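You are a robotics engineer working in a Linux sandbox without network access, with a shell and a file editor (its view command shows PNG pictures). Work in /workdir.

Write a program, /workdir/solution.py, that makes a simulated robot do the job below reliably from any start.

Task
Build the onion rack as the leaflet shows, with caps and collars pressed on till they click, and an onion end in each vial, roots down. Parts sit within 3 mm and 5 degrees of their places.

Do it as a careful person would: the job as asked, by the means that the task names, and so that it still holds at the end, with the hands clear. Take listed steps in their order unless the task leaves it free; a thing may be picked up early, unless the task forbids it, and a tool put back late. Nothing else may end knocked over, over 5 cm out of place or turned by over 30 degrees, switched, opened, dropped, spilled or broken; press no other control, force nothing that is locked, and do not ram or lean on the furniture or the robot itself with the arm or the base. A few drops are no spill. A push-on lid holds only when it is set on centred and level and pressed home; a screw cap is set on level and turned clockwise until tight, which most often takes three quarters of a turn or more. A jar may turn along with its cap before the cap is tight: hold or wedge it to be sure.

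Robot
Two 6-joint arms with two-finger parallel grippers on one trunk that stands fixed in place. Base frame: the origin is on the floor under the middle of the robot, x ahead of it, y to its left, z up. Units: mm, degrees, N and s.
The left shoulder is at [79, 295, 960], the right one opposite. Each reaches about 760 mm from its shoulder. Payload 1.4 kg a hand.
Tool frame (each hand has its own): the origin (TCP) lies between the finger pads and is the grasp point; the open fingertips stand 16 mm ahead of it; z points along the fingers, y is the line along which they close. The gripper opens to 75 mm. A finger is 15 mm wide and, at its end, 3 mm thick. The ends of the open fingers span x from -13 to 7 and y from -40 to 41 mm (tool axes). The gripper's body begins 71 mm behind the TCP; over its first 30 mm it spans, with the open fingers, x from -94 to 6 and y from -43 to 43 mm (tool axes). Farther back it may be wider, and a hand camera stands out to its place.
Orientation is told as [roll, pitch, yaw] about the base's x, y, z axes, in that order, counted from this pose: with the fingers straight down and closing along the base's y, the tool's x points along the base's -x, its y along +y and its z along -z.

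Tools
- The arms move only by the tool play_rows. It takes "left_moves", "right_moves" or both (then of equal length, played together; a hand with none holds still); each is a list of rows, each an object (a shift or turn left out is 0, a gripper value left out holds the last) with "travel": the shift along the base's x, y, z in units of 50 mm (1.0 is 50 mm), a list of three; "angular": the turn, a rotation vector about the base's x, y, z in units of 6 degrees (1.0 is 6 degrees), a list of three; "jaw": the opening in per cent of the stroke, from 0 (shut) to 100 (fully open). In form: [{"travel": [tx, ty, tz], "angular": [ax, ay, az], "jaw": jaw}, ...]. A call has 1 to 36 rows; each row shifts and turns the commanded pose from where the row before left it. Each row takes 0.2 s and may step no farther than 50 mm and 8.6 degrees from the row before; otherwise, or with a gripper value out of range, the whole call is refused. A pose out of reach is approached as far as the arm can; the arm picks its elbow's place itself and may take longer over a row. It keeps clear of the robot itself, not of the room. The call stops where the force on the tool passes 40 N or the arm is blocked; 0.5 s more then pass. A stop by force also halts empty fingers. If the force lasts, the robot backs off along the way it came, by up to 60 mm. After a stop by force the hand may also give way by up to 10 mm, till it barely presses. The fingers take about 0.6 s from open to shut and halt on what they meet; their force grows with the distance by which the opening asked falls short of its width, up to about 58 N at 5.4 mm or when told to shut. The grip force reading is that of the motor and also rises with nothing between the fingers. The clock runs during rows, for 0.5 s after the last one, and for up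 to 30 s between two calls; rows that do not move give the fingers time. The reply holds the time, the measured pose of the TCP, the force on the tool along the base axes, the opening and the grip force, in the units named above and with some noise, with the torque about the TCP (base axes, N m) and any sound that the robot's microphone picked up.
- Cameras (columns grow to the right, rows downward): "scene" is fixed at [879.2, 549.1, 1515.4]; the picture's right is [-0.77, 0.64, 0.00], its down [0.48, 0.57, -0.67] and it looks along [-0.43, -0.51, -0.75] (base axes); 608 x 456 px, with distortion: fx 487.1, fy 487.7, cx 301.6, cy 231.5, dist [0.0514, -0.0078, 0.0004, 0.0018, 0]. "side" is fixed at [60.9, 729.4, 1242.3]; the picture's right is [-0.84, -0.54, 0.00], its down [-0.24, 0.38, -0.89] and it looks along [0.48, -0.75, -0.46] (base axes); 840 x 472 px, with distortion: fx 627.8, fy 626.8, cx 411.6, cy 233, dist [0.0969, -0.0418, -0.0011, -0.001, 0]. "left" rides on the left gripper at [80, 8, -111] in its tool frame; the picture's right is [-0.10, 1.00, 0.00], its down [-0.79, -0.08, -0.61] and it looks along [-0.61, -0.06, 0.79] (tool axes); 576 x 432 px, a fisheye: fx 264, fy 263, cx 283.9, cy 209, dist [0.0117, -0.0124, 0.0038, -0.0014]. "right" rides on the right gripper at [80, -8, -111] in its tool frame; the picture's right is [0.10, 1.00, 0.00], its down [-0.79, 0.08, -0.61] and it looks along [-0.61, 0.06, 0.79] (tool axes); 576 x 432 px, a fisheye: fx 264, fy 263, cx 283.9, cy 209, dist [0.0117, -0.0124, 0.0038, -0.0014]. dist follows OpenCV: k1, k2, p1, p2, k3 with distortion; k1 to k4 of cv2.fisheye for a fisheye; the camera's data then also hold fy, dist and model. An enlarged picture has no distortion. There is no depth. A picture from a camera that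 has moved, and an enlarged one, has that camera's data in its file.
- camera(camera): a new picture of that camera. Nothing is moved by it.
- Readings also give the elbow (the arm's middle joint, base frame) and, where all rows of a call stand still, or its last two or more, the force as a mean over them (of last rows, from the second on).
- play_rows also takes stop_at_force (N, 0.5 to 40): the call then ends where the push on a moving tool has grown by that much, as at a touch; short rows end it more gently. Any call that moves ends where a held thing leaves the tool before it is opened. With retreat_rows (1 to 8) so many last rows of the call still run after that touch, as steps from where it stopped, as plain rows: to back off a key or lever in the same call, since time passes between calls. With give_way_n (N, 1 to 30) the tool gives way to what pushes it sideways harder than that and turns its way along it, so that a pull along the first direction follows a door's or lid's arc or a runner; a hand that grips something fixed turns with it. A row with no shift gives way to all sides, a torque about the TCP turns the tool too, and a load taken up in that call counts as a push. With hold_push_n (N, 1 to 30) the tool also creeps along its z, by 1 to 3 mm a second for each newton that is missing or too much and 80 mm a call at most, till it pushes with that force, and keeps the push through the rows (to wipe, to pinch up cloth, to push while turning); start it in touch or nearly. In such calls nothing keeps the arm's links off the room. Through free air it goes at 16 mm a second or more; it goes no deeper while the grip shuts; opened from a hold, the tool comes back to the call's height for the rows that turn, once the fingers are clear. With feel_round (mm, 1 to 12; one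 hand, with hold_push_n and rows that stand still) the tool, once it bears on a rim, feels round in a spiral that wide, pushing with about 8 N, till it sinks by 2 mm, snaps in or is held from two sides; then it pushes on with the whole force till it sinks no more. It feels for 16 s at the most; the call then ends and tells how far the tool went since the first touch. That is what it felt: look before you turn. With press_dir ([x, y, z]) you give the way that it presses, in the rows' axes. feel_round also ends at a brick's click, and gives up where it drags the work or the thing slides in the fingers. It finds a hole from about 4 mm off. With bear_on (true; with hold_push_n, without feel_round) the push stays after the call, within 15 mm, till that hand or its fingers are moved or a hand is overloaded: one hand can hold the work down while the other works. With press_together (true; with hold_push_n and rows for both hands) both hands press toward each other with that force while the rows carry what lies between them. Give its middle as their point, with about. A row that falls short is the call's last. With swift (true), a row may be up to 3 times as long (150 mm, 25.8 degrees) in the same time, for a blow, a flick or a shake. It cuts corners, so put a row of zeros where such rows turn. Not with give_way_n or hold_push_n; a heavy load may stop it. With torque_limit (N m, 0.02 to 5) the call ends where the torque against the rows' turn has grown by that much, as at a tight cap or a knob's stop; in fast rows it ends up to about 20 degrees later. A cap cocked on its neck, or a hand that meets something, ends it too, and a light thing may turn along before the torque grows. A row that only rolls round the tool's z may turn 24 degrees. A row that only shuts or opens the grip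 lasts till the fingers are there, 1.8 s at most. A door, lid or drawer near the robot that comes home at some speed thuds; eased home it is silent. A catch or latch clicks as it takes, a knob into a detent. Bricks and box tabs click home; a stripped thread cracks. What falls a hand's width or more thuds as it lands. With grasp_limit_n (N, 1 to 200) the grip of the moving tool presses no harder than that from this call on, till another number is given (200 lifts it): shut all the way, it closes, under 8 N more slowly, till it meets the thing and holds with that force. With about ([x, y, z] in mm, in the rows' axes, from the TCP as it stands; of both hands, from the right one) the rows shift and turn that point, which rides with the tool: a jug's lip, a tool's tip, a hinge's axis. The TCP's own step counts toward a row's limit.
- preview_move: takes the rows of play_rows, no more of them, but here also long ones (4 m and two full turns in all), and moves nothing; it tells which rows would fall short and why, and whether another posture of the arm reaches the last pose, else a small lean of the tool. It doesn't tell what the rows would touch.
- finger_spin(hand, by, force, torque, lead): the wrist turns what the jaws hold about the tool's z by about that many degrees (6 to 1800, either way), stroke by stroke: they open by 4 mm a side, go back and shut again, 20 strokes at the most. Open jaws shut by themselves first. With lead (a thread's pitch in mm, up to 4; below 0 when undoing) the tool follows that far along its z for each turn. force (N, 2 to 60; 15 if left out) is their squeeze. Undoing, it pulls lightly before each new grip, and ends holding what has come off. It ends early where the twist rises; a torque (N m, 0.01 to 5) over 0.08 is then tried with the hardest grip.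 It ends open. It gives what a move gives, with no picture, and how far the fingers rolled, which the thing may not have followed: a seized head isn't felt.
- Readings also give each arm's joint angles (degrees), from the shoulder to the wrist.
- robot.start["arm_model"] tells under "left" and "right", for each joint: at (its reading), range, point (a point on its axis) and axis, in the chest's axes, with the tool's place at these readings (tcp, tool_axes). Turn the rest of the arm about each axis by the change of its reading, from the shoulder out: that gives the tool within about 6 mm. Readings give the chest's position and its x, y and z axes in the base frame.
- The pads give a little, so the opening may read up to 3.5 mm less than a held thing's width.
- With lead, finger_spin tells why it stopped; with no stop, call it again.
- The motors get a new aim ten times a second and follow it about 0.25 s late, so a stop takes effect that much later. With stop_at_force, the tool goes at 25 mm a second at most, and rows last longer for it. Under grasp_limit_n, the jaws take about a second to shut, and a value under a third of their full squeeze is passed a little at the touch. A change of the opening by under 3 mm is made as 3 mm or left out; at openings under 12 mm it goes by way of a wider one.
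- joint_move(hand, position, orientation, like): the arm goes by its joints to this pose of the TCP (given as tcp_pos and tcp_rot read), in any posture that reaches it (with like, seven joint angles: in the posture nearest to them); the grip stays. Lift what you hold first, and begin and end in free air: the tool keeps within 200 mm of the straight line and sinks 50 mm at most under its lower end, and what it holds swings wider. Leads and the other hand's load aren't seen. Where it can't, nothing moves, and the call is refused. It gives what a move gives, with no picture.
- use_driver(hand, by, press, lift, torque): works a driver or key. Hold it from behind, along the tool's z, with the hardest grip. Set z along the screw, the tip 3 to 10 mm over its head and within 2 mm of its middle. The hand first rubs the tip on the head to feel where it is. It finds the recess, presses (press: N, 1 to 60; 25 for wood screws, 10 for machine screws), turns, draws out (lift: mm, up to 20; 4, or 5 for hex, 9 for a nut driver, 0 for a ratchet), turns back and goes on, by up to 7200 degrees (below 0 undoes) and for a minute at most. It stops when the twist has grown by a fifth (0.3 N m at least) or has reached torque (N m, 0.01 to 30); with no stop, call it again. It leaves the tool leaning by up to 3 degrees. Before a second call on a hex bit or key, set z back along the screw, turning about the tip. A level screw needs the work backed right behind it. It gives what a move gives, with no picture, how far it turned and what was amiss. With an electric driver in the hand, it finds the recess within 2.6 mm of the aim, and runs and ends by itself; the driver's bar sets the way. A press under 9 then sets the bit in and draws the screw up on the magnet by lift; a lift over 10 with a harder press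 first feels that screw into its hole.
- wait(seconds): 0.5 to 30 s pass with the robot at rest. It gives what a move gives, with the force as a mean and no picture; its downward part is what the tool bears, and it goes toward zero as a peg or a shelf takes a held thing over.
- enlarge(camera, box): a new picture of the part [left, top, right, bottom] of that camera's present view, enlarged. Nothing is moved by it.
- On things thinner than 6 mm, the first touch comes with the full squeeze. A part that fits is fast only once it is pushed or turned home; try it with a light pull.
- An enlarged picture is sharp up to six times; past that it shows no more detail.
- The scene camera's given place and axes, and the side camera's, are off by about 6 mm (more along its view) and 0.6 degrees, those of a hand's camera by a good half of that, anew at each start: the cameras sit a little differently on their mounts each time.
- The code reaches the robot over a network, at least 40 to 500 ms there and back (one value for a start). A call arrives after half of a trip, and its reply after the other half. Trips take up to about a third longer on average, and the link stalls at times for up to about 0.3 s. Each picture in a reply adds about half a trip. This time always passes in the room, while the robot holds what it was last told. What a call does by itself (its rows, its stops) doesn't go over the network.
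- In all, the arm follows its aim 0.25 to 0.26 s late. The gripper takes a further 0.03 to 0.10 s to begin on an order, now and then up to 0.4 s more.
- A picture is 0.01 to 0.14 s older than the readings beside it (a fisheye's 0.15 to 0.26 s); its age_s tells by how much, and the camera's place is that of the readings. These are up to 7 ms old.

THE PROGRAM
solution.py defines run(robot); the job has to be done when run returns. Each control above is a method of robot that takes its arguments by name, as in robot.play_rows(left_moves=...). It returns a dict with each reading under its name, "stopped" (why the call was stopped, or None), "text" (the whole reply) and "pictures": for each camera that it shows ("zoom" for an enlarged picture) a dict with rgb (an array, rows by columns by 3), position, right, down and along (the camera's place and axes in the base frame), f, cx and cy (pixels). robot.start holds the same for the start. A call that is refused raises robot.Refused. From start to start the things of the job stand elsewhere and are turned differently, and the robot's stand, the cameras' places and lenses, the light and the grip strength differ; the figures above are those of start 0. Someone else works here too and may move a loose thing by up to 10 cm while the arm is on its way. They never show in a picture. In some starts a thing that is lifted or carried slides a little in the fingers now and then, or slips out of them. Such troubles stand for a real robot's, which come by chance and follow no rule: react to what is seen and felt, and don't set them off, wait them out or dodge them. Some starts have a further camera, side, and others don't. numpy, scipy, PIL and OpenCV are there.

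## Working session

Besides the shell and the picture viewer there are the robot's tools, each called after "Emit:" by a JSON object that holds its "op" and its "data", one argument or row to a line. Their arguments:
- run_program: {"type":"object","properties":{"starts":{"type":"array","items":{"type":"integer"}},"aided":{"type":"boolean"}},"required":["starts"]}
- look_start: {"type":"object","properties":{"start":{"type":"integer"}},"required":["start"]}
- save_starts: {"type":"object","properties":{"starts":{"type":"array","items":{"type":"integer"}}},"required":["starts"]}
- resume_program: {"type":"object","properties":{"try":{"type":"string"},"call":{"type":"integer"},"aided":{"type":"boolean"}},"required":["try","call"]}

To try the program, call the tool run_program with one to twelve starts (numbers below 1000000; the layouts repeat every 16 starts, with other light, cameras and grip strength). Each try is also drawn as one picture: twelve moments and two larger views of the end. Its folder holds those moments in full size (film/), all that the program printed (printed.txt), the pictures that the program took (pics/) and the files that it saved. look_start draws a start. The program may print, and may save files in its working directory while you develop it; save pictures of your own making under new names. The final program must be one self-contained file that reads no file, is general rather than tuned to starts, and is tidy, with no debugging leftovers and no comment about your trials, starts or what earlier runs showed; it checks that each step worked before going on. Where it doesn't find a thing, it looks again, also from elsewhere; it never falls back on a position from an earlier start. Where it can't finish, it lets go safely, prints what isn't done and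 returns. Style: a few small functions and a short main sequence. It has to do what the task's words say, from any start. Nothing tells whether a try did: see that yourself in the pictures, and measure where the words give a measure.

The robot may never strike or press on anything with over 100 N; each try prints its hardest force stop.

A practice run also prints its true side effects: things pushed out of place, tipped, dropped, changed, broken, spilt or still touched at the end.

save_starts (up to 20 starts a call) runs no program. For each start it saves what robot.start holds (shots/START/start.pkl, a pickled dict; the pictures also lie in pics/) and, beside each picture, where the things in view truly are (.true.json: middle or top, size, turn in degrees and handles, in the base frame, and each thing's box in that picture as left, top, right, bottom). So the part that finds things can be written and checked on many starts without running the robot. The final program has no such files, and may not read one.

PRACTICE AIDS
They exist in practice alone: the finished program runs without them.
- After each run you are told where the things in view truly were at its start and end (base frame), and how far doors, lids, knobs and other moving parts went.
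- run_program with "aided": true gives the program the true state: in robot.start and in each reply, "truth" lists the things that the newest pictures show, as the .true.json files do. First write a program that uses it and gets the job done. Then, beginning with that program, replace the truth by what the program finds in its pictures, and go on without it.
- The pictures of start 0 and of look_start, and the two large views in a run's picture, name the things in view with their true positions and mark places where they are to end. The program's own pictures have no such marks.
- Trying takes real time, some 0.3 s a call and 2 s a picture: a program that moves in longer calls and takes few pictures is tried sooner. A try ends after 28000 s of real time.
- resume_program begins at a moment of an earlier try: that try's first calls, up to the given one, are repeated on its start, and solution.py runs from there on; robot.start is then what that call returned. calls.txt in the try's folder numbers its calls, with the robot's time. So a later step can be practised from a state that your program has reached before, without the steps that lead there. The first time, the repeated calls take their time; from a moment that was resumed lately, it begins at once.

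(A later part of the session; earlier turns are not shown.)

```bash
cd /workdir && cat src/1_geometry.py src/2_parts.py src/3_vision.py
```

```text
"""Builds the green onion rack: posts, rail, caps, vials, collars and onions, in the leaflet's order.

Poses are 4 x 4 matrices in mm, angles are in degrees. Each arm first calibrates itself on the slate base, and
every part is then found, gripped, lined up and checked by fitting its outline to the hand cameras' pictures.
"""
from collections import namedtuple
from functools import lru_cache
from itertools import product

import cv2
import numpy as np
from scipy import ndimage
from scipy.optimize import least_squares
from scipy.spatial.transform import Rotation

X, Y, Z = np.eye(3)
inv = np.linalg.inv
norm = np.linalg.norm


class Trouble(Exception):
    """A step did not work out."""


# ---------------------------------------------------------------- geometry

def shift(*v):
    v = np.asarray(v[0] if len(v) == 1 else v, float)
    pose = np.tile(np.eye(4), v.shape[:-1] + (1, 1))
    pose[..., :3, 3] = v
    return pose


def turn(axis, angle):
    angle = np.radians(angle)
    i, j = {'x': (1, 2), 'y': (2, 0), 'z': (0, 1)}[axis]
    pose = np.tile(np.eye(4), np.shape(angle) + (1, 1))
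    pose[..., i, i] = pose[..., j, j] = np.cos(angle)
    pose[..., j, i], pose[..., i, j] = np.sin(angle), -np.sin(angle)
    return pose


def frame(axes, origin):
    pose = shift(origin)
    pose[:3, :3] = Rotation.from_matrix(axes).as_matrix()
    return pose


def twist(v):
    """The pose for three shifts and a rotation vector."""
    pose = shift(v[:3])
    pose[:3, :3] = cv2.Rodrigues(np.radians(v[3:]))[0]
    return pose


def gap_between(a, b):
    """The shift and the rotation vector, both in base axes, that lead from pose a to pose b."""
    spin = Rotation.from_matrix(b[:3, :3] @ a[:3, :3].T).as_rotvec(degrees=True)
    return np.r_[b[:3, 3] - a[:3, 3], spin]


def displaced(pose, v):
    """The pose shifted, and turned about its own origin, by v in base axes."""
    return shift(pose[:3, 3]) @ twist(v) @ shift(-pose[:3, 3]) @ pose


def carry(pose, points):
    return np.asarray(points, float) @ np.swapaxes(pose[..., :3, :3], -1, -2) + pose[..., None, :3, 3]


def raised(pose, height):
    return shift(0, 0, height) @ pose


def yaw_of(pose):
    return np.degrees(np.arctan2(pose[1, 0], pose[0, 0]))


def tilt_of(pose):
    return np.degrees(np.arccos(np.clip(pose[2, 2], -1, 1)))


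def wrap(angle, period=360):
    return (angle + period / 2) % period - period / 2


def grid(xs, ys, step, z):
    x, y = np.meshgrid(np.arange(*xs, step), np.arange(*ys, step), indexing='ij')
    return np.dstack([x, y, np.full(x.shape, z)])


def tool_pose(point, heading, pitch):
    """The tool at a point with its pads upright, its fingers leaning by pitch from straight down toward heading."""
    return shift(point) @ turn('z', heading) @ turn('y', 180 - np.asarray(pitch))


# ---------------------------------------------------------------- the parts

TABLE = 740.0
SOCKETS, WELLS = (-132, 132), (-84, -28, 28, 84)
# A part is a stack of boxes and cylinders, each (half length, half width, radius, bottom, top), from its foot up.
SHAPES = {
    'base': [(155, 45, 0, 0, 28)],
    'rail': [(152, 25, 0, 0, 12)],
    'post': [(12.8, 12.8, 0, 0.2, 57.8), (0, 0, 6, 58, 77), (0, 0, 4, 77, 80)],
    'cap': [(0, 0, 12, 0, 17.8)],
    'vial': [(0, 0, 16, 0, 88)],
    'collar': [(0, 0, 12.3, 0, 7), (0, 0, 17, 7, 19)],
    'onion': [(0, 0, 4.4, 0, 120), (0, 0, 0.1, 120, 135)],
    'leaflet': [(1, 212, 0, 0, 300)],
}
# Openings in a part's top, each (place along x, half side, radius).
HOLES = {
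    'base': [(x, 13.5, 0) for x in SOCKETS] + [(x, 0, 16.7) for x in WELLS],
    'rail': [(x, 0, 6.6) for x in SOCKETS] + [(x, 0, 16.7) for x in WELLS],
    'collar': [(0, 0, 12)],
}
# An onion's outline from its roots up, and the rings that show in a vial's glass, as (radius, height).
ONION = [(5.2, 0.3), (5, 4), (3.2, 8.9), (5.7, 12.3), (6.4, 20.4), (5.5, 40), (5.1, 70), (4.75, 122.6), (2.6, 124.3),
         (2.45, 129), (0.7, 135)]
VIAL = [(16, 4.2), (13.5, 4.2), (16, 88), (13.5, 87.5)]
# In the leaflet's order: each kind's places along the base and its foot's height there. Then, counted from there, the
# heights at which the foot meets its hole or peg, has entered, may be let go, and is meant to be let go.
Seat = namedtuple('Seat', 'places height mouth entered free drop')
SEATS = {
    'post': Seat(SOCKETS, 14, 14, 7, 5, 0),
    'rail': Seat((0,), 72, 22, 17, 17, 0),
    'cap': Seat(SOCKETS, 84, 10, 6, 0, 0),
    'vial': Seat(WELLS, 14, 70, 62, 9, 0),
    'collar': Seat(WELLS, 95, 7, 4, 0, 0),
    'onion': Seat(WELLS, 18, 96, 84, 45, 27),
}


class Thing:
    """A part or an obstacle at a pose."""

    def __init__(self, kind, pose, solids=None):
        self.kind, self.pose, self.solids = kind, pose, solids or SHAPES[kind]
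        self.height = self.solids[-1][4]

    @property
    def middle(self):
        return carry(self.pose, [[0, 0, self.height / 2]])[0]

    @property
    def skin(self):
        """Points all round the thing."""
        points = [outline(hx, hy, radius, z, 14)[0] for hx, hy, radius, low, high in self.solids
                  for z in np.linspace(low, high, 2 + int((high - low) / 30))]
        return carry(self.pose, np.vstack(points))

    def moved(self, motion):
        return Thing(self.kind, motion @ self.pose, self.solids)

    def distance(self, points):
        """How far points lie outside the thing."""
        p = carry(inv(self.pose), points)
        best = np.inf
        for hx, hy, radius, low, high in self.solids:
            dx, dy = np.abs(p[..., 0]) - hx, np.abs(p[..., 1]) - hy
            side = np.hypot(np.maximum(dx, 0), np.maximum(dy, 0)) + np.minimum(np.maximum(dx, dy), 0) - radius
            end = np.maximum(low - p[..., 2], p[..., 2] - high)
            outside = np.hypot(np.maximum(side, 0), np.maximum(end, 0))
            best = np.minimum(best, outside + np.minimum(np.maximum(side, end), 0))
        return best

    def hides(self, eye, points, margin):
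        """Which points the thing, grown by the margin, hides from the eye."""
        start = carry(inv(self.pose), [eye])[0]
        ray = carry(inv(self.pose), points) - start + 1e-9
        hidden = np.zeros(len(points), bool)
        for hx, hy, radius, low, high in self.solids:
            a = (np.array([-hx - radius, -hy - radius, low]) - margin - start) / ray
            b = (np.array([hx + radius, hy + radius, high]) + margin - start) / ray
            enter, leave = np.minimum(a, b).max(1), np.maximum(a, b).min(1)
            if radius:
                length = (ray[:, :2] ** 2).sum(1)
                nearest = -ray[:, :2] @ start[:2] / length
                chord = nearest ** 2 - (start[:2] @ start[:2] - (radius + margin) ** 2) / length
                half = np.sqrt(np.maximum(chord, 0))
                enter, leave = np.maximum(enter, nearest - half), np.minimum(leave, nearest + half)
            hidden |= (enter < leave) & (enter < 1) & (leave > 0)
        return hidden

    def edges(self, eye):
        """Points on the edges that the thing shows to the eye, and the edges' directions there."""
        ex, ey, _ = carry(inv(self.pose), [eye])[0] + 1e-9
        points, directions = joined(self.lines(ex, ey))
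        shown = ~self.hides(eye, carry(self.pose, points), -0.15)
        lines = [(points[shown], directions[shown])]
        if self.kind == 'vial':
            lines += [outline(0, 0, radius, z, 3 if z < 10 else 2) for radius, z in VIAL]
            lines += [segment((*side, 8), (*side, 86), 2.5) for side in flanks(13.5, ex, ey)]
        points, directions = joined(lines)
        return carry(self.pose, points), directions @ self.pose[:3, :3].T

    def lines(self, ex, ey):
        """The thing's edges and its outline from one side, in its own axes."""
        if self.kind == 'onion':
            return [outline(0, 0, 4.7, 0, 2)] + [segment((*a * side, low), (*b * side, high), 3)
                    for side in flanks(1, ex, ey) for (a, low), (b, high) in zip(ONION, ONION[1:])]
        step = 5.0 if self.kind in ('base', 'rail') else 2.0
        lines = [outline(half, half, radius, self.height, step, x) for x, half, radius in HOLES.get(self.kind, [])]
        for hx, hy, radius, low, high in self.solids:
            if self.kind != 'vial':
                lines.append(outline(hx, hy, radius, high, step))
            if self.kind != 'base':
                corners = flanks(radius, ex, ey) if radius else [(hx, hy), (-hx, hy), (-hx, -hy), (hx, -hy)]
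                lines += [segment((*corner, low), (*corner, high), 2.0) for corner in corners]
                lines.append(outline(hx, hy, radius, low, step))
        return lines


def joined(pieces):
    return [np.vstack(column) for column in zip(*pieces)]


def flanks(radius, ex, ey):
    """The two points of a circle that make its outline, seen from a point in its plane."""
    angles = np.arctan2(ey, ex) + np.array([-1, 1]) * np.arccos(min(1, radius / np.hypot(ex, ey)))
    return radius * np.c_[np.cos(angles), np.sin(angles)]


def resting(kind, yaw):
    """A part's pose where it rests over the origin."""
    return turn('z', yaw) @ (shift(-80, 0, 5.5) @ turn('y', 90) if kind == 'onion' else np.eye(4))


def level(pose):
    """The pose stood upright on the table."""
    return shift(*pose[:2, 3], TABLE) @ turn('z', yaw_of(pose))


def segment(a, b, step):
    a, b = np.array(a, float), np.array(b, float)
    count = max(3, int(norm(b - a) / step))
    return a + np.outer((np.arange(count) + 0.5) / count, b - a), np.tile((b - a) / norm(b - a), (count, 1))


def outline(hx, hy, radius, z, step, x=0):
    """Points and directions round a level circle or rectangle."""
    if radius:
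        a = np.linspace(0, 2 * np.pi, max(12, int(2 * np.pi * radius / step)), endpoint=False)
        return np.c_[x + radius * np.cos(a), radius * np.sin(a), z + 0 * a], np.c_[-np.sin(a), np.cos(a), 0 * a]
    corners = [(x + hx, hy, z), (x - hx, hy, z), (x - hx, -hy, z), (x + hx, -hy, z)]
    return joined(segment(corners[i - 1], corners[i], step) for i in range(4))


# ---------------------------------------------------------------- pictures

def sample(image, pixels, outside=None):
    """The image's values at pixel positions of any shape."""
    flat = pixels.reshape(-1, 2).astype(np.float32)
    grid = np.vstack([flat, np.zeros((-len(flat) % 1024, 2), np.float32)]).reshape(-1, 1024, 2)
    border = cv2.BORDER_REPLICATE if outside is None else cv2.BORDER_CONSTANT
    values = cv2.remap(image, grid, None, cv2.INTER_LINEAR, borderMode=border, borderValue=outside or 0)
    return values.reshape(-1, *image.shape[2:])[:len(flat)].reshape(*pixels.shape[:-1], *image.shape[2:])


def paint(image, pixels, value, margin):
    """Fills the convex hull of pixel positions, and a margin round it."""
    hull = cv2.convexHull(np.clip(pixels, -3000, 3000).astype(np.int32))
    cv2.fillConvexPoly(image, hull, value)
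    cv2.polylines(image, [hull], True, value, margin)


def contrast(slopes, pixels, across):
    """By how much a picture changes more across expected edges than along them."""
    du, dv = (sample(slope, pixels) for slope in slopes)
    cu, cv = across[..., :1], across[..., 1:]
    return norm(du * cu + dv * cv, axis=-1) - norm(dv * cu - du * cv, axis=-1)


class View:
    """A hand camera's picture, wide or enlarged, with the camera's pose and a map of what the hand hides."""

    def __init__(self, picture):
        self.rgb = picture['rgb']
        self.focal = np.array([picture['f'], picture.get('fy', picture['f'])])
        self.centre = np.array([picture['cx'], picture['cy']])
        self.fisheye = picture['dist'] if picture.get('model') == 'fisheye' else None
        self.pose = frame(np.array([picture['right'], picture['down'], picture['along']]).T, picture['position'])
        self.tone = cv2.GaussianBlur(np.sqrt(self.rgb.astype(np.float32) + 4), (0, 0), 0.8)
        self.blind = np.zeros(self.rgb.shape[:2], np.float32)
        if self.fisheye is not None:
            rows, columns = np.indices(self.blind.shape)
            self.blind[np.hypot(columns - self.centre[0], rows - self.centre[1]) > 1.06 * self.focal[0]] = 1

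    @property
    def eye(self):
        return self.pose[:3, 3]

    def project(self, points):
        p = (np.asarray(points, float) - self.eye) @ self.pose[:3, :3]
        if self.fisheye is None:
            return p[..., :2] / np.maximum(p[..., 2:], 1) * self.focal + self.centre
        radius = np.hypot(p[..., 0], p[..., 1]) + 1e-9
        angle = np.minimum(np.arctan2(radius, p[..., 2]), 1.5)
        bent = angle * np.polyval([*self.fisheye[3::-1], 1], angle ** 2)
        return p[..., :2] * (bent / radius)[..., None] * self.focal + self.centre

    def cover(self, points):
        """Marks the convex hull of the points as hidden."""
        paint(self.blind, self.project(points), 1, 2 + int(self.focal[0] / 100))

    def shows(self, pixels):
        return sample(self.blind, pixels, outside=1) < 0.01

    def edge_pixels(self, points, directions):
        """Where edge points fall in the picture, and the unit vectors across the edges there."""
        pixels = self.project(points)
        along = self.project(points + 0.1 * directions) - pixels
        return pixels, along[:, ::-1] * [-1, 1] / (norm(along, axis=1, keepdims=True) + 1e-9)

    def slopes(self, blur):
        tone = cv2.GaussianBlur(self.tone, (0, 0), blur)
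        return cv2.Sobel(tone, -1, 1, 0) * (blur / 4), cv2.Sobel(tone, -1, 0, 1) * (blur / 4)

    def edges_across(self, pixels, across, strong, reach):
        """The few clearest edges of the picture across each expected edge: how far across they lie, and how clear
        they are, from 0 to 1."""
        steps = np.arange(-reach - 1.5, reach + 1.51, 0.5)
        lines = pixels[:, None] + steps[:, None] * across[:, None]
        along = across[:, None, ::-1] * [-1, 1] * max(0.7, self.focal[0] / 600)
        profile = sum(sample(self.tone, lines + k * along) for k in range(-2, 3)) / 5
        slope = norm(profile[:, 2:] - profile[:, :-2], axis=2) / strong
        a, b, c = slope[:, :-2], slope[:, 1:-1], slope[:, 2:]
        offset = steps[2:-2] + 0.5 * np.clip(0.5 * (a - c) / (a - 2 * b + c - 1e-9), -1, 1)
        peaks = b * (b >= c) * (b > a)
        best = np.argsort(-peaks, axis=1)[:, :6]
        return np.take_along_axis(offset, best, 1), np.minimum(np.take_along_axis(peaks, best, 1), 1)


def visible_edges(view, things, others):
    """The things' edge points that neither they, the others nor the hand hide, and the contrast to expect."""
    found = []
    for thing in things:
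        points, directions = thing.edges(view.eye)
        shown = view.shows(view.project(points))
        for other in (*things, *others):
            if other is not thing and shown.any():
                shown &= ~other.hides(view.eye, points, -0.15 if other in things else 1.5)
        found.append((points[shown], directions[shown], np.full((shown.sum(), 1), FAINT if thing.kind == 'vial' else 0.4)))
    return joined(found)


FAINT = 0.15


def slide_edges(view, pixels, across, strong, reach):
    """Slides the expected edges over the picture. Gives the slide at which most of them meet an edge, and its merit."""
    stride = max(1.5, reach / 12)
    steps = stride * np.arange(-np.ceil(reach / stride), np.ceil(reach / stride) + 1)
    slides = np.stack(np.meshgrid(steps, steps), -1).reshape(-1, 2)
    at = pixels + slides[:, None]
    merit = np.clip(contrast(view.slopes(max(1, 0.6 * stride)), at, across) / strong[:, 0] / 2, -1, 1) * view.shows(at)
    merit = merit.mean(1) * (1 - 0.1 * (norm(slides, axis=1) / (reach + stride)) ** 2)
    return slides[merit.argmax()], merit.max()


def settle(x, rates, offsets, clear, widths, tries):
    """Moves parameters that are expected to be 0 +- 1 till the expected edges lie on edges of the picture, from several
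    starts and with ever narrower tolerance. Gives the best outcome, its merit, and the share of confirmed edges."""
    count, tight = len(rates), widths[-1]
    scatter = np.linalg.cholesky(inv(np.eye(6) + rates.T @ rates / (count * (1.5 * widths[0]) ** 2)))
    steps = np.random.default_rng(0).normal(size=(tries, 6)) @ scatter.T * (np.arange(tries) > 0)[:, None]
    for width in np.repeat(widths, 2):
        misses = offsets - (steps @ rates.T)[..., None]
        pulls = clear * np.exp(-0.5 * (misses / width) ** 2)
        weights = pulls / (pulls.sum(2, keepdims=True) + 0.15) * NEFF / count / (0.7 * width) ** 2
        stiffness = (weights.sum(2)[:, None] * rates.T) @ rates + np.eye(6)
        steps = np.linalg.solve(stiffness, ((weights * offsets).sum(2) @ rates - x)[..., None])[..., 0]
    misses = offsets - (steps @ rates.T)[..., None]
    shares = (clear / (1 + (misses / (1.4 * tight)) ** 4)).max(2).mean(1)
    merits = shares - np.minimum((x + steps) ** 2, 16).sum(1) / PRIOR
    best = merits.argmax()
    return x + steps[best], merits[best], shares[best]


NEFF, PRIOR, TURN = 40, 150, 0.05


def align(view, things, pivot, spread, reach, others=(), turns=(0,)):
    """Fits things, as one body, to a picture.

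    They may shift and turn about the pivot pose's axes by about spread (three mm, three degrees); they are looked
    for within reach mm and at the given turns about the pivot's z. Returns the motion that puts them right and
    the share of their edges that the picture then confirms.
    """
    scale = view.focal[0] / np.mean([norm(thing.middle - view.eye) for thing in things])
    tight, loose = np.hypot(0.45, 0.17 * scale), max(1.5, scale, reach * scale / 12)

    def motion(x, angle):
        return pivot @ twist(x * spread) @ turn('z', angle) @ inv(pivot)

    def expect(x, angle):
        move = motion(x, angle)
        points, directions, strong = visible_edges(view, [thing.moved(move) for thing in things], others)
        if len(points) < 20:
            raise Trouble('out of sight')
        pixels, across = view.edge_pixels(points, directions)
        rates = [view.project(carry(motion(x + 0.01 * e, angle) @ inv(move), points)) - pixels for e in np.eye(6)]
        return pixels, across, strong, np.stack(rates, 2) / 0.01

    def start(angle):
        pixels, across, strong, rates = expect(np.zeros(6), angle)
        slide, merit = slide_edges(view, pixels, across, strong, reach * scale)
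        rates, wanted = rates.reshape(-1, 6), np.tile(slide, len(pixels))
        stiffness = rates.T @ rates + len(pixels) * (0.5 * loose) ** 2 * np.eye(6)
        return merit + (angle == 0), angle, np.linalg.solve(stiffness, rates.T @ wanted)

    def finish(angle, x):
        for width, tries in (loose, 40), (np.sqrt(loose * tight), 10), (tight, 1):
            pixels, across, strong, rates = expect(x, angle)
            found = view.edges_across(pixels, across, strong, 5 * width)
            x, merit, share = settle(x, np.einsum('ni,nik->nk', across, rates), *found, np.geomspace(width, tight, 4), tries)
        return merit - TURN * (angle != 0), float(share), motion(x, angle)

    try:
        fits = [finish(angle, x) for _, angle, x in sorted(map(start, turns), key=lambda first: -first[0])[:4]]
    except Trouble:
        return np.eye(4), 0.0
    _, share, move = max(fits, key=lambda fit: fit[0])
    return move, share


def refit(view, things, others, pivot, spread, reach, turns=(0,), least=0.0):
    """Corrects the poses of things, as one body, if a picture confirms at least a share of their edges. Returns
    the share that it confirms."""
    move, share = align(view, things, pivot, spread, reach, others, turns)
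    if share >= least:
        for thing in things:
            thing.pose = move @ thing.pose
    return share
```

```bash
cd /workdir && cat src/4_arm.py src/5_plan.py
```

```text
# ---------------------------------------------------------------- the arms

UPPER, FORE, WRIST = 264.0, np.array([245.0, 0, 60]), 74.0
TOOL = turn('y', 90) @ shift(44, 0, 166.3)
LIMITS = np.array([[-100, -45, 0, -88, -88, -118], [100, 100, 150, 88, 88, 118]])
# How far each motor trails its command, and each link its motor.
FRICTION = np.array([0.18, 0.62, 0.33, 0.25, 0.34, 0.36])
PLAY = np.array([0.13, 0, 0, 0, 0.07, 0.07])
SAG = np.array([[0, 0.54, 0, 0, 0, 0], [0, 0.46, 0.28, 0, 0, 0], [0, 0.2, 0.12, 1, 0, 0]])
STIFFNESS = np.array([80.0, 80, 80, 10, 10, 10])
FULL_GAP = 75.0
FINGERTIP = np.array([6.0, 1.5, 16.0])
# A finger's corners as (x, distance from its pad, z) in tool axes.
FINGER = np.array([(x, y, z) for x, thick, z in [(6.5, 2.5, 16), (-6.5, 2.5, 16), (7, 6, -10), (-29, 6, -10),
                                                 (7, 23, -52), (-60, 16, -38), (7, 23, -62), (-98, 23, -50)]
                   for y in (0, thick)])


def hand_pieces(gap):
    """The corners of the two fingers and of the gripper's body in tool axes."""
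    fingers = [(FINGER + [0, gap / 2, 0]) * [1, side, 1] for side in (-1, 1)]
    half = max(45, gap / 2 + 25)
    return fingers + [np.array([(x, y, z) for x in (8, -98) for y in np.linspace(-half, half, 7) for z in (-58, -88)])]


def forward(q):
    """The tool's pose, seen from the shoulder's foot, for the joint angles."""
    a, b, c, d, e, f = np.moveaxis(q, -1, 0)
    return (turn('z', a) @ shift(20, 0, 0) @ turn('y', b) @ shift(0, 0, UPPER) @ turn('y', c - 90) @ shift(FORE)
            @ turn('y', d) @ shift(WRIST, 0, 0) @ turn('z', e) @ turn('x', f) @ TOOL)


def inverse(pose):
    """The joint angles for tool poses, or as near as the arm reaches, and how far they are inside its limits."""
    hand = pose @ inv(TOOL)
    a = np.degrees(np.arctan2(hand[..., 1, 3], hand[..., 0, 3]))
    hand = turn('z', -a) @ hand
    pitch = np.arctan2(-hand[..., 2, 0], hand[..., 0, 0])
    e, f = np.degrees([np.arcsin(np.clip(hand[..., 1, 0], -1, 1)), np.arctan2(-hand[..., 1, 2], hand[..., 1, 1])])
    out, up = hand[..., 0, 3] - 20 - WRIST * np.cos(pitch), hand[..., 2, 3] + WRIST * np.sin(pitch)
    fore = norm(FORE)
    beyond = np.maximum(np.hypot(out, up) - (UPPER + fore - 1.5), 0)
    span = np.hypot(out, up) - beyond
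    bend = np.degrees(np.arccos(np.clip((span ** 2 - UPPER ** 2 - fore ** 2) / (2 * UPPER * fore), -1, 1)))
    lean = np.arccos(np.clip((UPPER ** 2 + span ** 2 - fore ** 2) / (2 * UPPER * span), -1, 1))
    b, c = np.degrees(np.arctan2(out, up) - lean), bend + np.degrees(np.arctan2(FORE[2], FORE[0]))
    d = np.degrees(pitch) - (b + c - 90)
    q = np.stack([a, b, c, d, e, f], -1)
    return q, np.minimum(bend - 5 - beyond, np.minimum(q - LIMITS[0], LIMITS[1] - q).min(-1))


def sag(q):
    """How far the links hang below their motors."""
    upper, fore, hand = np.sin(np.radians(np.moveaxis(np.cumsum(q[..., 1:4], -1) - [0, 14, 0], -1, 0)))
    return np.stack([upper, fore, hand], -1) @ SAG


class Arm:
    """One arm with its gripper and camera. Its poses are true ones: the readings, corrected by the calibration."""

    def __init__(self, robot, side):
        self.robot, self.side, self.sign = robot, side, 1 if side == 'left' else -1
        self.reply, self.jaw, self.load, self.clicks = robot.start, 100.0, None, 0
        joints = np.array(self.reply['arm_model'][side]['point']) + self.reply['chest position']
        self.foot = self.shoulder = shift(*joints[0, :2], joints[1, 2])
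        self.zero, self.flex, self.offset = np.zeros(6), np.eye(4), twist([0, 0, 0, 0, -1, 0])
        self.mount = self.given_mount = inv(self.reading) @ View(self.reply['pictures'][side]).pose
        self.q = self.joints(self.reading)
        self.restart()

    @property
    def reading(self):
        roll, pitch, yaw = self.reply[self.side + '_tcp_rot']
        spin = turn('z', yaw) @ turn('y', pitch) @ turn('x', roll) @ turn('y', 180)
        return shift(self.reply[self.side + '_tcp_pos']) @ spin

    @property
    def gap(self):
        return self.reply[self.side + '_finger_gap']

    @property
    def pose(self):
        return self.true(self.q)

    @property
    def held(self):
        """The part in the hand, where it is now."""
        return self.load.moved(self.pose)

    def joints(self, reading):
        return inverse(inv(self.shoulder) @ reading)[0]

    def origin(self, links):
        """Where the arm seems to stand. The readings are offset to make up for the joints' mean error, but this fades
        as the elbow straightens."""
        bend = np.maximum(links[..., 2] - 13.8, 0)
        outward = (turn('z', links[..., 0]) @ turn('y', links[..., 1] + bend / 2))[..., :3, 2]
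        share = np.minimum(33 * np.sin(np.radians(bend / 2)) / (np.abs(outward @ self.offset[:3, 3]) + 1e-9), 1)
        return self.foot @ (np.eye(4) + share[..., None, None] * (self.offset - np.eye(4)))

    def true(self, q):
        links = q + self.zero + sag(q + self.zero)
        return self.origin(links) @ forward(links) @ self.flex

    def solve(self, pose):
        links = np.array([0, 0, 90, 0, 0, 0])
        for _ in range(4):
            links, slack = inverse(inv(self.origin(links)) @ pose @ inv(self.flex))
        return links - sag(links - sag(links)) - self.zero, slack

    def restart(self):
        """Takes the arm to be commanded to where it stands, as it is after a stop."""
        self.aim, self.target, self.lag, self.way = self.reading, self.q, np.zeros(6), np.zeros(6)

    def play(self, path, gap=None, **options):
        """Sends the arm through joint angles, a row each, and tells whether it got through without a stop."""
        rows = []
        self.jaw = self.jaw if gap is None else float(np.clip(100 * gap / FULL_GAP, 0, 100))
        for q in path:
            self.way, self.target = np.clip(self.way + (q - self.target) / 0.06, -1, 1), q
            aim = self.shoulder @ forward(q + self.lag + (FRICTION + PLAY) * self.way)
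            step, self.aim = gap_between(self.aim, aim), aim
            count = int(max(norm(step[:3]) / 48, norm(step[3:]) / 8.3)) + 1
            step = step / count / [50, 50, 50, 6, 6, 6]
            rows += count * [{'travel': step[:3].tolist(), 'angular': step[3:].tolist(), 'jaw': self.jaw}]
        for first in range(0, len(rows), 36):
            self.reply = self.robot.play_rows(**{self.side + '_moves': rows[first:first + 36]}, **options)
            self.clicks += any(word in str(self.reply.get('heard')) for word in ('snap', 'click'))
            motors = self.joints(self.reading)
            self.q = np.clip(self.q, motors - PLAY, motors + PLAY)
            stopped = self.reply['stopped'] or 'short by' in self.reply['text']
            if stopped:
                self.restart()
            if self.load and (self.gap < 3 or 'left the tool' in str(self.reply['stopped'])):
                kind, self.load = self.load.kind, None
                raise Trouble(f'a {kind} slipped out of the fingers')
            if stopped:
                return False
        return True

    def route(self, start, end, pace, straight):
        """Joint angles from one pose to another, about pace mm apart, easing in and out."""
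        step = gap_between(start, end)
        count = int(max(norm(step[:3]), norm(step[3:]) * 5) / pace * 1.5) + 1
        shares = (1 - np.cos(np.linspace(0, np.pi, count + 1)[1:])) / 2
        if straight:
            return self.solve(np.array([displaced(start, share * step) for share in shares]))[0]
        return np.outer(1 - shares, self.solve(start)[0]) + np.outer(shares, self.solve(end)[0])

    def glide(self, pose, pace=40.0, straight=True, **options):
        path = self.route(self.true(self.target), pose, pace, straight)
        return self.play([*path, path[-1], path[-1]], **options)

    def bear(self, steps, point):
        """Goes through steps, each a pose, the force to push with there through a point of the tool, and its rows."""
        path = [self.target]
        for pose, force, rows in steps:
            q = self.solve(pose)[0]
            spots = carry(self.true(q + 0.01 * np.vstack([np.zeros(6), np.eye(6)])), [point])[:, 0]
            torque = np.degrees((spots[1:] - spots[0]) / 0.01 @ force) / 1000
            path += list(np.linspace(path[-1], q + np.degrees(torque / STIFFNESS), rows + 1)[1:])
        return self.play([*path[1:], path[-1]])

    def relax(self):
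        """Stops pushing, and stays where the arm is."""
        rows = int(np.abs(self.target - self.q).max() / 2) + 2
        self.play(np.linspace(self.target, self.q, rows + 1)[1:])

    def rest(self):
        """Learns by how much the arm, hanging free, is off its target."""
        self.lag, self.target = self.lag + self.target - self.q, self.q

    def descend(self, pose, heights):
        """Comes down over a pose through free air by stages, each of which corrects the error of the one before."""
        for height in heights:
            self.rest()
            self.glide(raised(pose, height), 10)

    def view(self, picture):
        """Makes a view of this hand's picture, with the true camera pose and the hand masked."""
        view = View(picture)
        view.q = self.joints(view.pose @ inv(self.given_mount)) + self.q - self.joints(self.reading)
        view.pose = self.true(view.q) @ self.mount
        for piece in hand_pieces(self.gap):
            view.cover(carry(view.pose @ inv(self.mount), piece))
        return view

    def look(self, points=None, margin=12):
        """Takes a wide picture, or an enlarged one round the points."""
        if points is None:
            return self.view(self.robot.camera(camera=self.side)['pictures'][self.side])
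        wide = View(self.robot.start['pictures'][self.side])
        wide.pose = self.pose @ self.mount
        pixels, size = wide.project(points), np.array(wide.rgb.shape[1::-1])
        half = np.clip(np.ptp(pixels, axis=0).max() / 2 + margin, 50, 170)
        centre = np.clip((pixels.min(0) + pixels.max(0)) / 2, half, size - half)
        box = [int(edge) for edge in (*(centre - half), *(centre + half))]
        return self.view(self.robot.enlarge(camera=self.side, box=box)['pictures']['zoom'])

    def find_fingertips(self):
        """Corrects the camera's place on the hand from where it sees the two open fingertips."""
        tips = np.array([(FINGERTIP + [0, self.gap / 2, 0]) * [1, side, 1] for side in (-1, 1)])
        view = self.look(carry(self.pose, tips), 25)
        view.pose = self.given_mount
        bright = ndimage.gaussian_filter(view.rgb.max(2).astype(float), 0.8)
        seen = []
        for u, v in view.project(tips).astype(int):
            half = int(0.085 * view.focal[0])
            left, top = max(u - half, 0), max(v - half, 0)
            patch = bright[top:v + half, left:u + half]
            labels, _ = ndimage.label(patch < np.percentile(patch, [3, 60]) @ [0.6, 0.4])
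            rows, columns = np.nonzero(labels == np.bincount(labels[-1], labels[-1] > 0).argmax())
            seen.append([left + columns[rows <= rows.min() + 0.004 * view.focal[0]].mean(), top + rows.min() - 0.5])
        fit = least_squares(lambda x: (view.project(tips + x) - seen).ravel(), np.zeros(3))
        if np.abs(fit.fun).max() > 0.007 * view.focal[0] or norm(fit.x) > 16:
            return False
        self.mount = shift(-fit.x) @ self.given_mount
        return True

    def calibrate(self, sightings, base):
        """Fits the arm's errors to sightings of the base, each the joint angles and the camera's pose as seen from the
        base. Returns where this arm finds the base, starting from a rough pose."""
        q, seen = (np.array(column) for column in zip(*sightings))
        usual = inverse(np.array([tool_pose([x, self.sign * y, -130], 0, 0) for x in (250, 400) for y in (-250, 50)]))[0]
        spread = np.array([[0.8, 0.4, 0.4, 3, 3, 3], [1.5, 1.5, 1.5, 0.4, 0.4, 0.4], [15, 15, 15, 0.3, 0.3, 1],
                           [60, 60, 0.5, 0.01, 0.01, 15]])

        def adopt(x):
            self.zero, flex, offset, move = x.reshape(4, 6) * spread
            self.flex, self.offset = twist(flex), twist(offset - [0, 0, 0, 0, 1, 0])
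            return displaced(base, move)

        def misfit(x):
            errors = [gap_between(a, b) for a, b in zip(adopt(x) @ seen, self.true(q) @ self.mount)]
            strays = (self.true(usual) - self.shoulder @ forward(usual))[:, :3, 3]
            return np.r_[(errors / np.repeat([1.2, 0.2], 3)).ravel(), strays.ravel() / 4, x]

        return adopt(least_squares(misfit, np.zeros(24), loss='soft_l1').x)


# ---------------------------------------------------------------- planning grasps and ways

Grip = namedtuple('Grip', 'gap force headings holds')
ROUND, SQUARE = np.arange(0, 360, 10)[:, None], np.arange(0, 360, 10).reshape(4, 9)
OBLONG = np.array([[82, 90, 98], [262, 270, 278]])
# Headings in one column are alike by the part's symmetry. A hold is x and z in the part, x and z in the tool, the
# part's width there and what speaks against it. The rail is held by a web between two of its holes.
GRIPS = {
    'post': Grip(42, 60, SQUARE, [(0, 49, 0, 7, 26, 0), (0, 71, 0, 8, 12, 3)]),
    'rail': Grip(50, 60, OBLONG, [(x, 12, *tool, 25, cost + abs(x) / 30) for x in (0, -56, 56)
                                  for tool, cost in (((-3, 3.8), 0), ((-2, 8.3), 2))]),
    'cap': Grip(40, 60, ROUND, [(0, 13, 0, 8, 24, 0), (0, 14, 0, 12, 24, 1), (0, 14, -5, 14, 24, 4)]),
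    'vial': Grip(46, 60, ROUND, [(0, 79, 0, 8, 32, 0), (0, 84, 0, 8, 32, 1.5)]),
    'collar': Grip(48, 60, ROUND, [(0, 15, 0, 8, 34, 0), (0, 16, 0, 12, 34, 2)]),
    'onion': Grip(28, 4, ROUND, [(0, 80, 0, z, 11, cost) for z, cost in ((9, 0), (11.5, 0.5), (13, 1), (14, 2))]),
}
PITCHES = np.arange(-120, 121, 3)


def hand_balls(gap):
    """Balls, each (x, y, z, radius) in tool axes, that fill the hand and its camera."""
    balls = [(88, y, -120, 16) for y in (-8, 8)] + [(x, 0, -123, 9) for x in (25, 45, 65)]
    balls += [(x, y, -72, 19) for x in (-84, -57, -31, -5) for y in (-32, 0, 32)]
    balls += [(-43, 0, z, radius) for z, radius in ((-105, 38), (-140, 38), (-190, 52))]
    for z, back, radius in (14.7, 6.5, 1.3), (8, 13, 1.8), (0, 20, 2.5), (-10, 29, 4), (-22, 40, 7), (-44, 85, 13):
        for x in np.linspace(6.5 - radius, radius - back, 3 + int(back / 20)):
            balls += [(x, side * (gap / 2 + radius), z, radius) for side in (-1, 1)]
    return np.array(balls, float)


def room(poses, balls, things):
    """How far each ball, at each pose, is from the table and the things."""
    centres = carry(poses, balls[:, :3])
    distance = centres[..., 2] - TABLE
    for thing in things:
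        distance = np.minimum(distance, thing.distance(centres))
    return distance - balls[:, 3]


@lru_cache
def grasps(kind):
    """The tool poses, in a part's axes, that hold it, and what speaks against each; both as [symmetry, grasp]."""
    grip, poses, costs = GRIPS[kind], [], []
    for x, z, side, depth, width, cost in grip.holds:
        poses.append(tool_pose([x, 0, z], grip.headings[..., None], PITCHES) @ shift(-side, 0, -depth))
        balls = hand_balls(width + 0.5)
        fouled = (Thing(kind, np.eye(4)).distance(carry(poses[-1], balls[:, :3])) < balls[:, 3]).any(-1)
        if kind == 'rail':
            poses[-1][1] = turn('z', 180) @ poses[-1][0]
            fouled[:] = np.abs(PITCHES - 27) > 27
            cost = cost + (np.maximum(PITCHES - 24, 0) / 8) ** 2 + 4 * (grip.headings[..., None] % 90 > 0)
        costs.append(np.where(fouled, np.inf, cost))
    count = len(grip.headings)
    return np.stack(poses, 2).reshape(count, -1, 4, 4), np.stack(costs, 2).reshape(count, -1)


def strain(arm, poses, gap, things):
    """What speaks against tool poses: joints near their limits, a leaning hand and things close by."""
    q, slack = arm.solve(poses)
    slack = np.minimum(slack, arm.solve(raised(poses, 40))[1] + 6)
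    costs = np.full(slack.shape, np.inf)
    usable = (slack > 2) & (poses[..., 2, 2] < 0.3)
    free = room(poses[usable], hand_balls(gap), things)
    costs[usable] = (np.where(free.min(-1) > 0.5, 0.5 * np.exp(-np.maximum(free, 0) / 4).sum(-1), np.inf)
                     + 6 * np.exp(-slack[usable] / 8) + ((poses[usable][:, 2, 0] + 0.25) / 0.5) ** 2
                     + (q[usable][:, 4] / 50) ** 2 + (q[usable][:, 5] / 70) ** 2)
    return costs


Stop = namedtuple('Stop', 'pose costs')
Move = namedtuple('Move', 'cost arm grasp goal')


def rate(arms, kind, pose, things):
    """A part's pose with what each grasp would cost each arm there."""
    poses, costs = grasps(kind)
    usable = np.isfinite(costs)
    near = [thing for thing in things if thing.distance(pose[None, :3, 3])[0] < 330]
    rated = {arm: costs.copy() for arm in arms}
    for arm in arms:
        rated[arm][usable] += strain(arm, pose @ poses[usable], GRIPS[kind].gap, near)
    return Stop(pose, rated)


def best_move(kind, start, end):
    """The best arm and grasp to take a part from one stop to another, and the goal turned to suit that grasp."""
    moves = []
    for arm in start.costs:
        first, second = start.costs[arm], end.costs[arm]
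        total = first.min(0) + second.min(0)
        k = total.argmin()
        poses = grasps(kind)[0][:, k]
        grasp = poses[first[:, k].argmin()]
        moves.append(Move(total[k], arm, grasp, end.pose @ poses[second[:, k].argmin()] @ inv(grasp)))
    return min(moves, key=lambda move: move.cost)


def free_poses(arms, kind, table, things):
    """Poses just over the table, in easy reach and well clear of everything, at which a part can be put down."""
    cells = grid((150, 800), (-720, 560), 5, TABLE + 4)
    clear = np.min([thing.distance(cells) for thing in things] + [-table.distance(cells) - 10], 0)
    spots = cells[6:90:3, ::3].reshape(-1, 3) - 4 * Z
    poses = []
    for yaw in {'onion': range(0, 360, 30), 'rail': range(0, 180, 20), 'post': range(0, 90, 30)}.get(kind, [0]):
        points = spots[:, None] + Thing(kind, resting(kind, yaw)).skin
        space = sample(clear, (points - cells[0, 0])[..., 1::-1] / 5).min(1)
        for arm in arms:
            merit = np.minimum(space, 55) - 0.1 * np.abs(norm(spots[:, :2] - arm.foot[:2, 3], axis=1) - 380)
            merit[space < 12] = -np.inf
            for _ in range(3):
                if np.isfinite(merit.max()):
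                    spot = spots[merit.argmax()]
                    poses.append(shift(spot + 3 * Z) @ resting(kind, yaw))
                    merit[norm(spots - spot, axis=1) < 70] = -np.inf
    return poses


def travel(arm, pose, things):
    """Takes the hand, with its load, up, over the things and down to a pose."""
    balls = hand_balls(max(arm.gap, arm.jaw * FULL_GAP / 100))
    if arm.load:
        balls = np.vstack([balls, np.pad(arm.load.skin, ((0, 0), (0, 1)))])
    start = arm.true(arm.target)

    def way(height, straight, paces):
        above = [raised(end, max(0, height - room(end, balls, []).min())) for end in (start, pose)]
        legs = zip((start, *above), (*above, pose), paces, (True, straight, True))
        return np.clip(np.vstack([arm.route(*leg) for leg in legs]), *LIMITS)

    def shortfall(path):
        poses = arm.true(path)
        free = room(poses, balls, things).min(1)
        wanted = [free[end] + 0.25 * norm(poses[:, :2, 3] - poses[end, :2, 3], axis=1) for end in (0, -1)]
        jump = np.abs(np.diff(path, axis=0)).max()
        return max(0, (np.minimum(np.minimum(*wanted), 20) - free).max() - 1) + 100 * (jump > 8)

    best = (np.inf,)
    for height, straight in product(range(100, 300, 20), (False, True)):
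        best = min(best, (shortfall(way(height, straight, (8, 8, 8))), height, straight))
        if best[0] == 0:
            break
    path = way(*best[1:], (25, 40, 25))
    if not arm.play([*path, path[-1], path[-1]]):
        raise Trouble(f'the {arm.side} arm was stopped on its way')
    arm.rest()


def park(arm, things):
    pose = tool_pose([270, arm.sign * 380, 1000], 0, 0)
    if norm(gap_between(arm.pose, pose)) > 30:
        travel(arm, pose, things)
```

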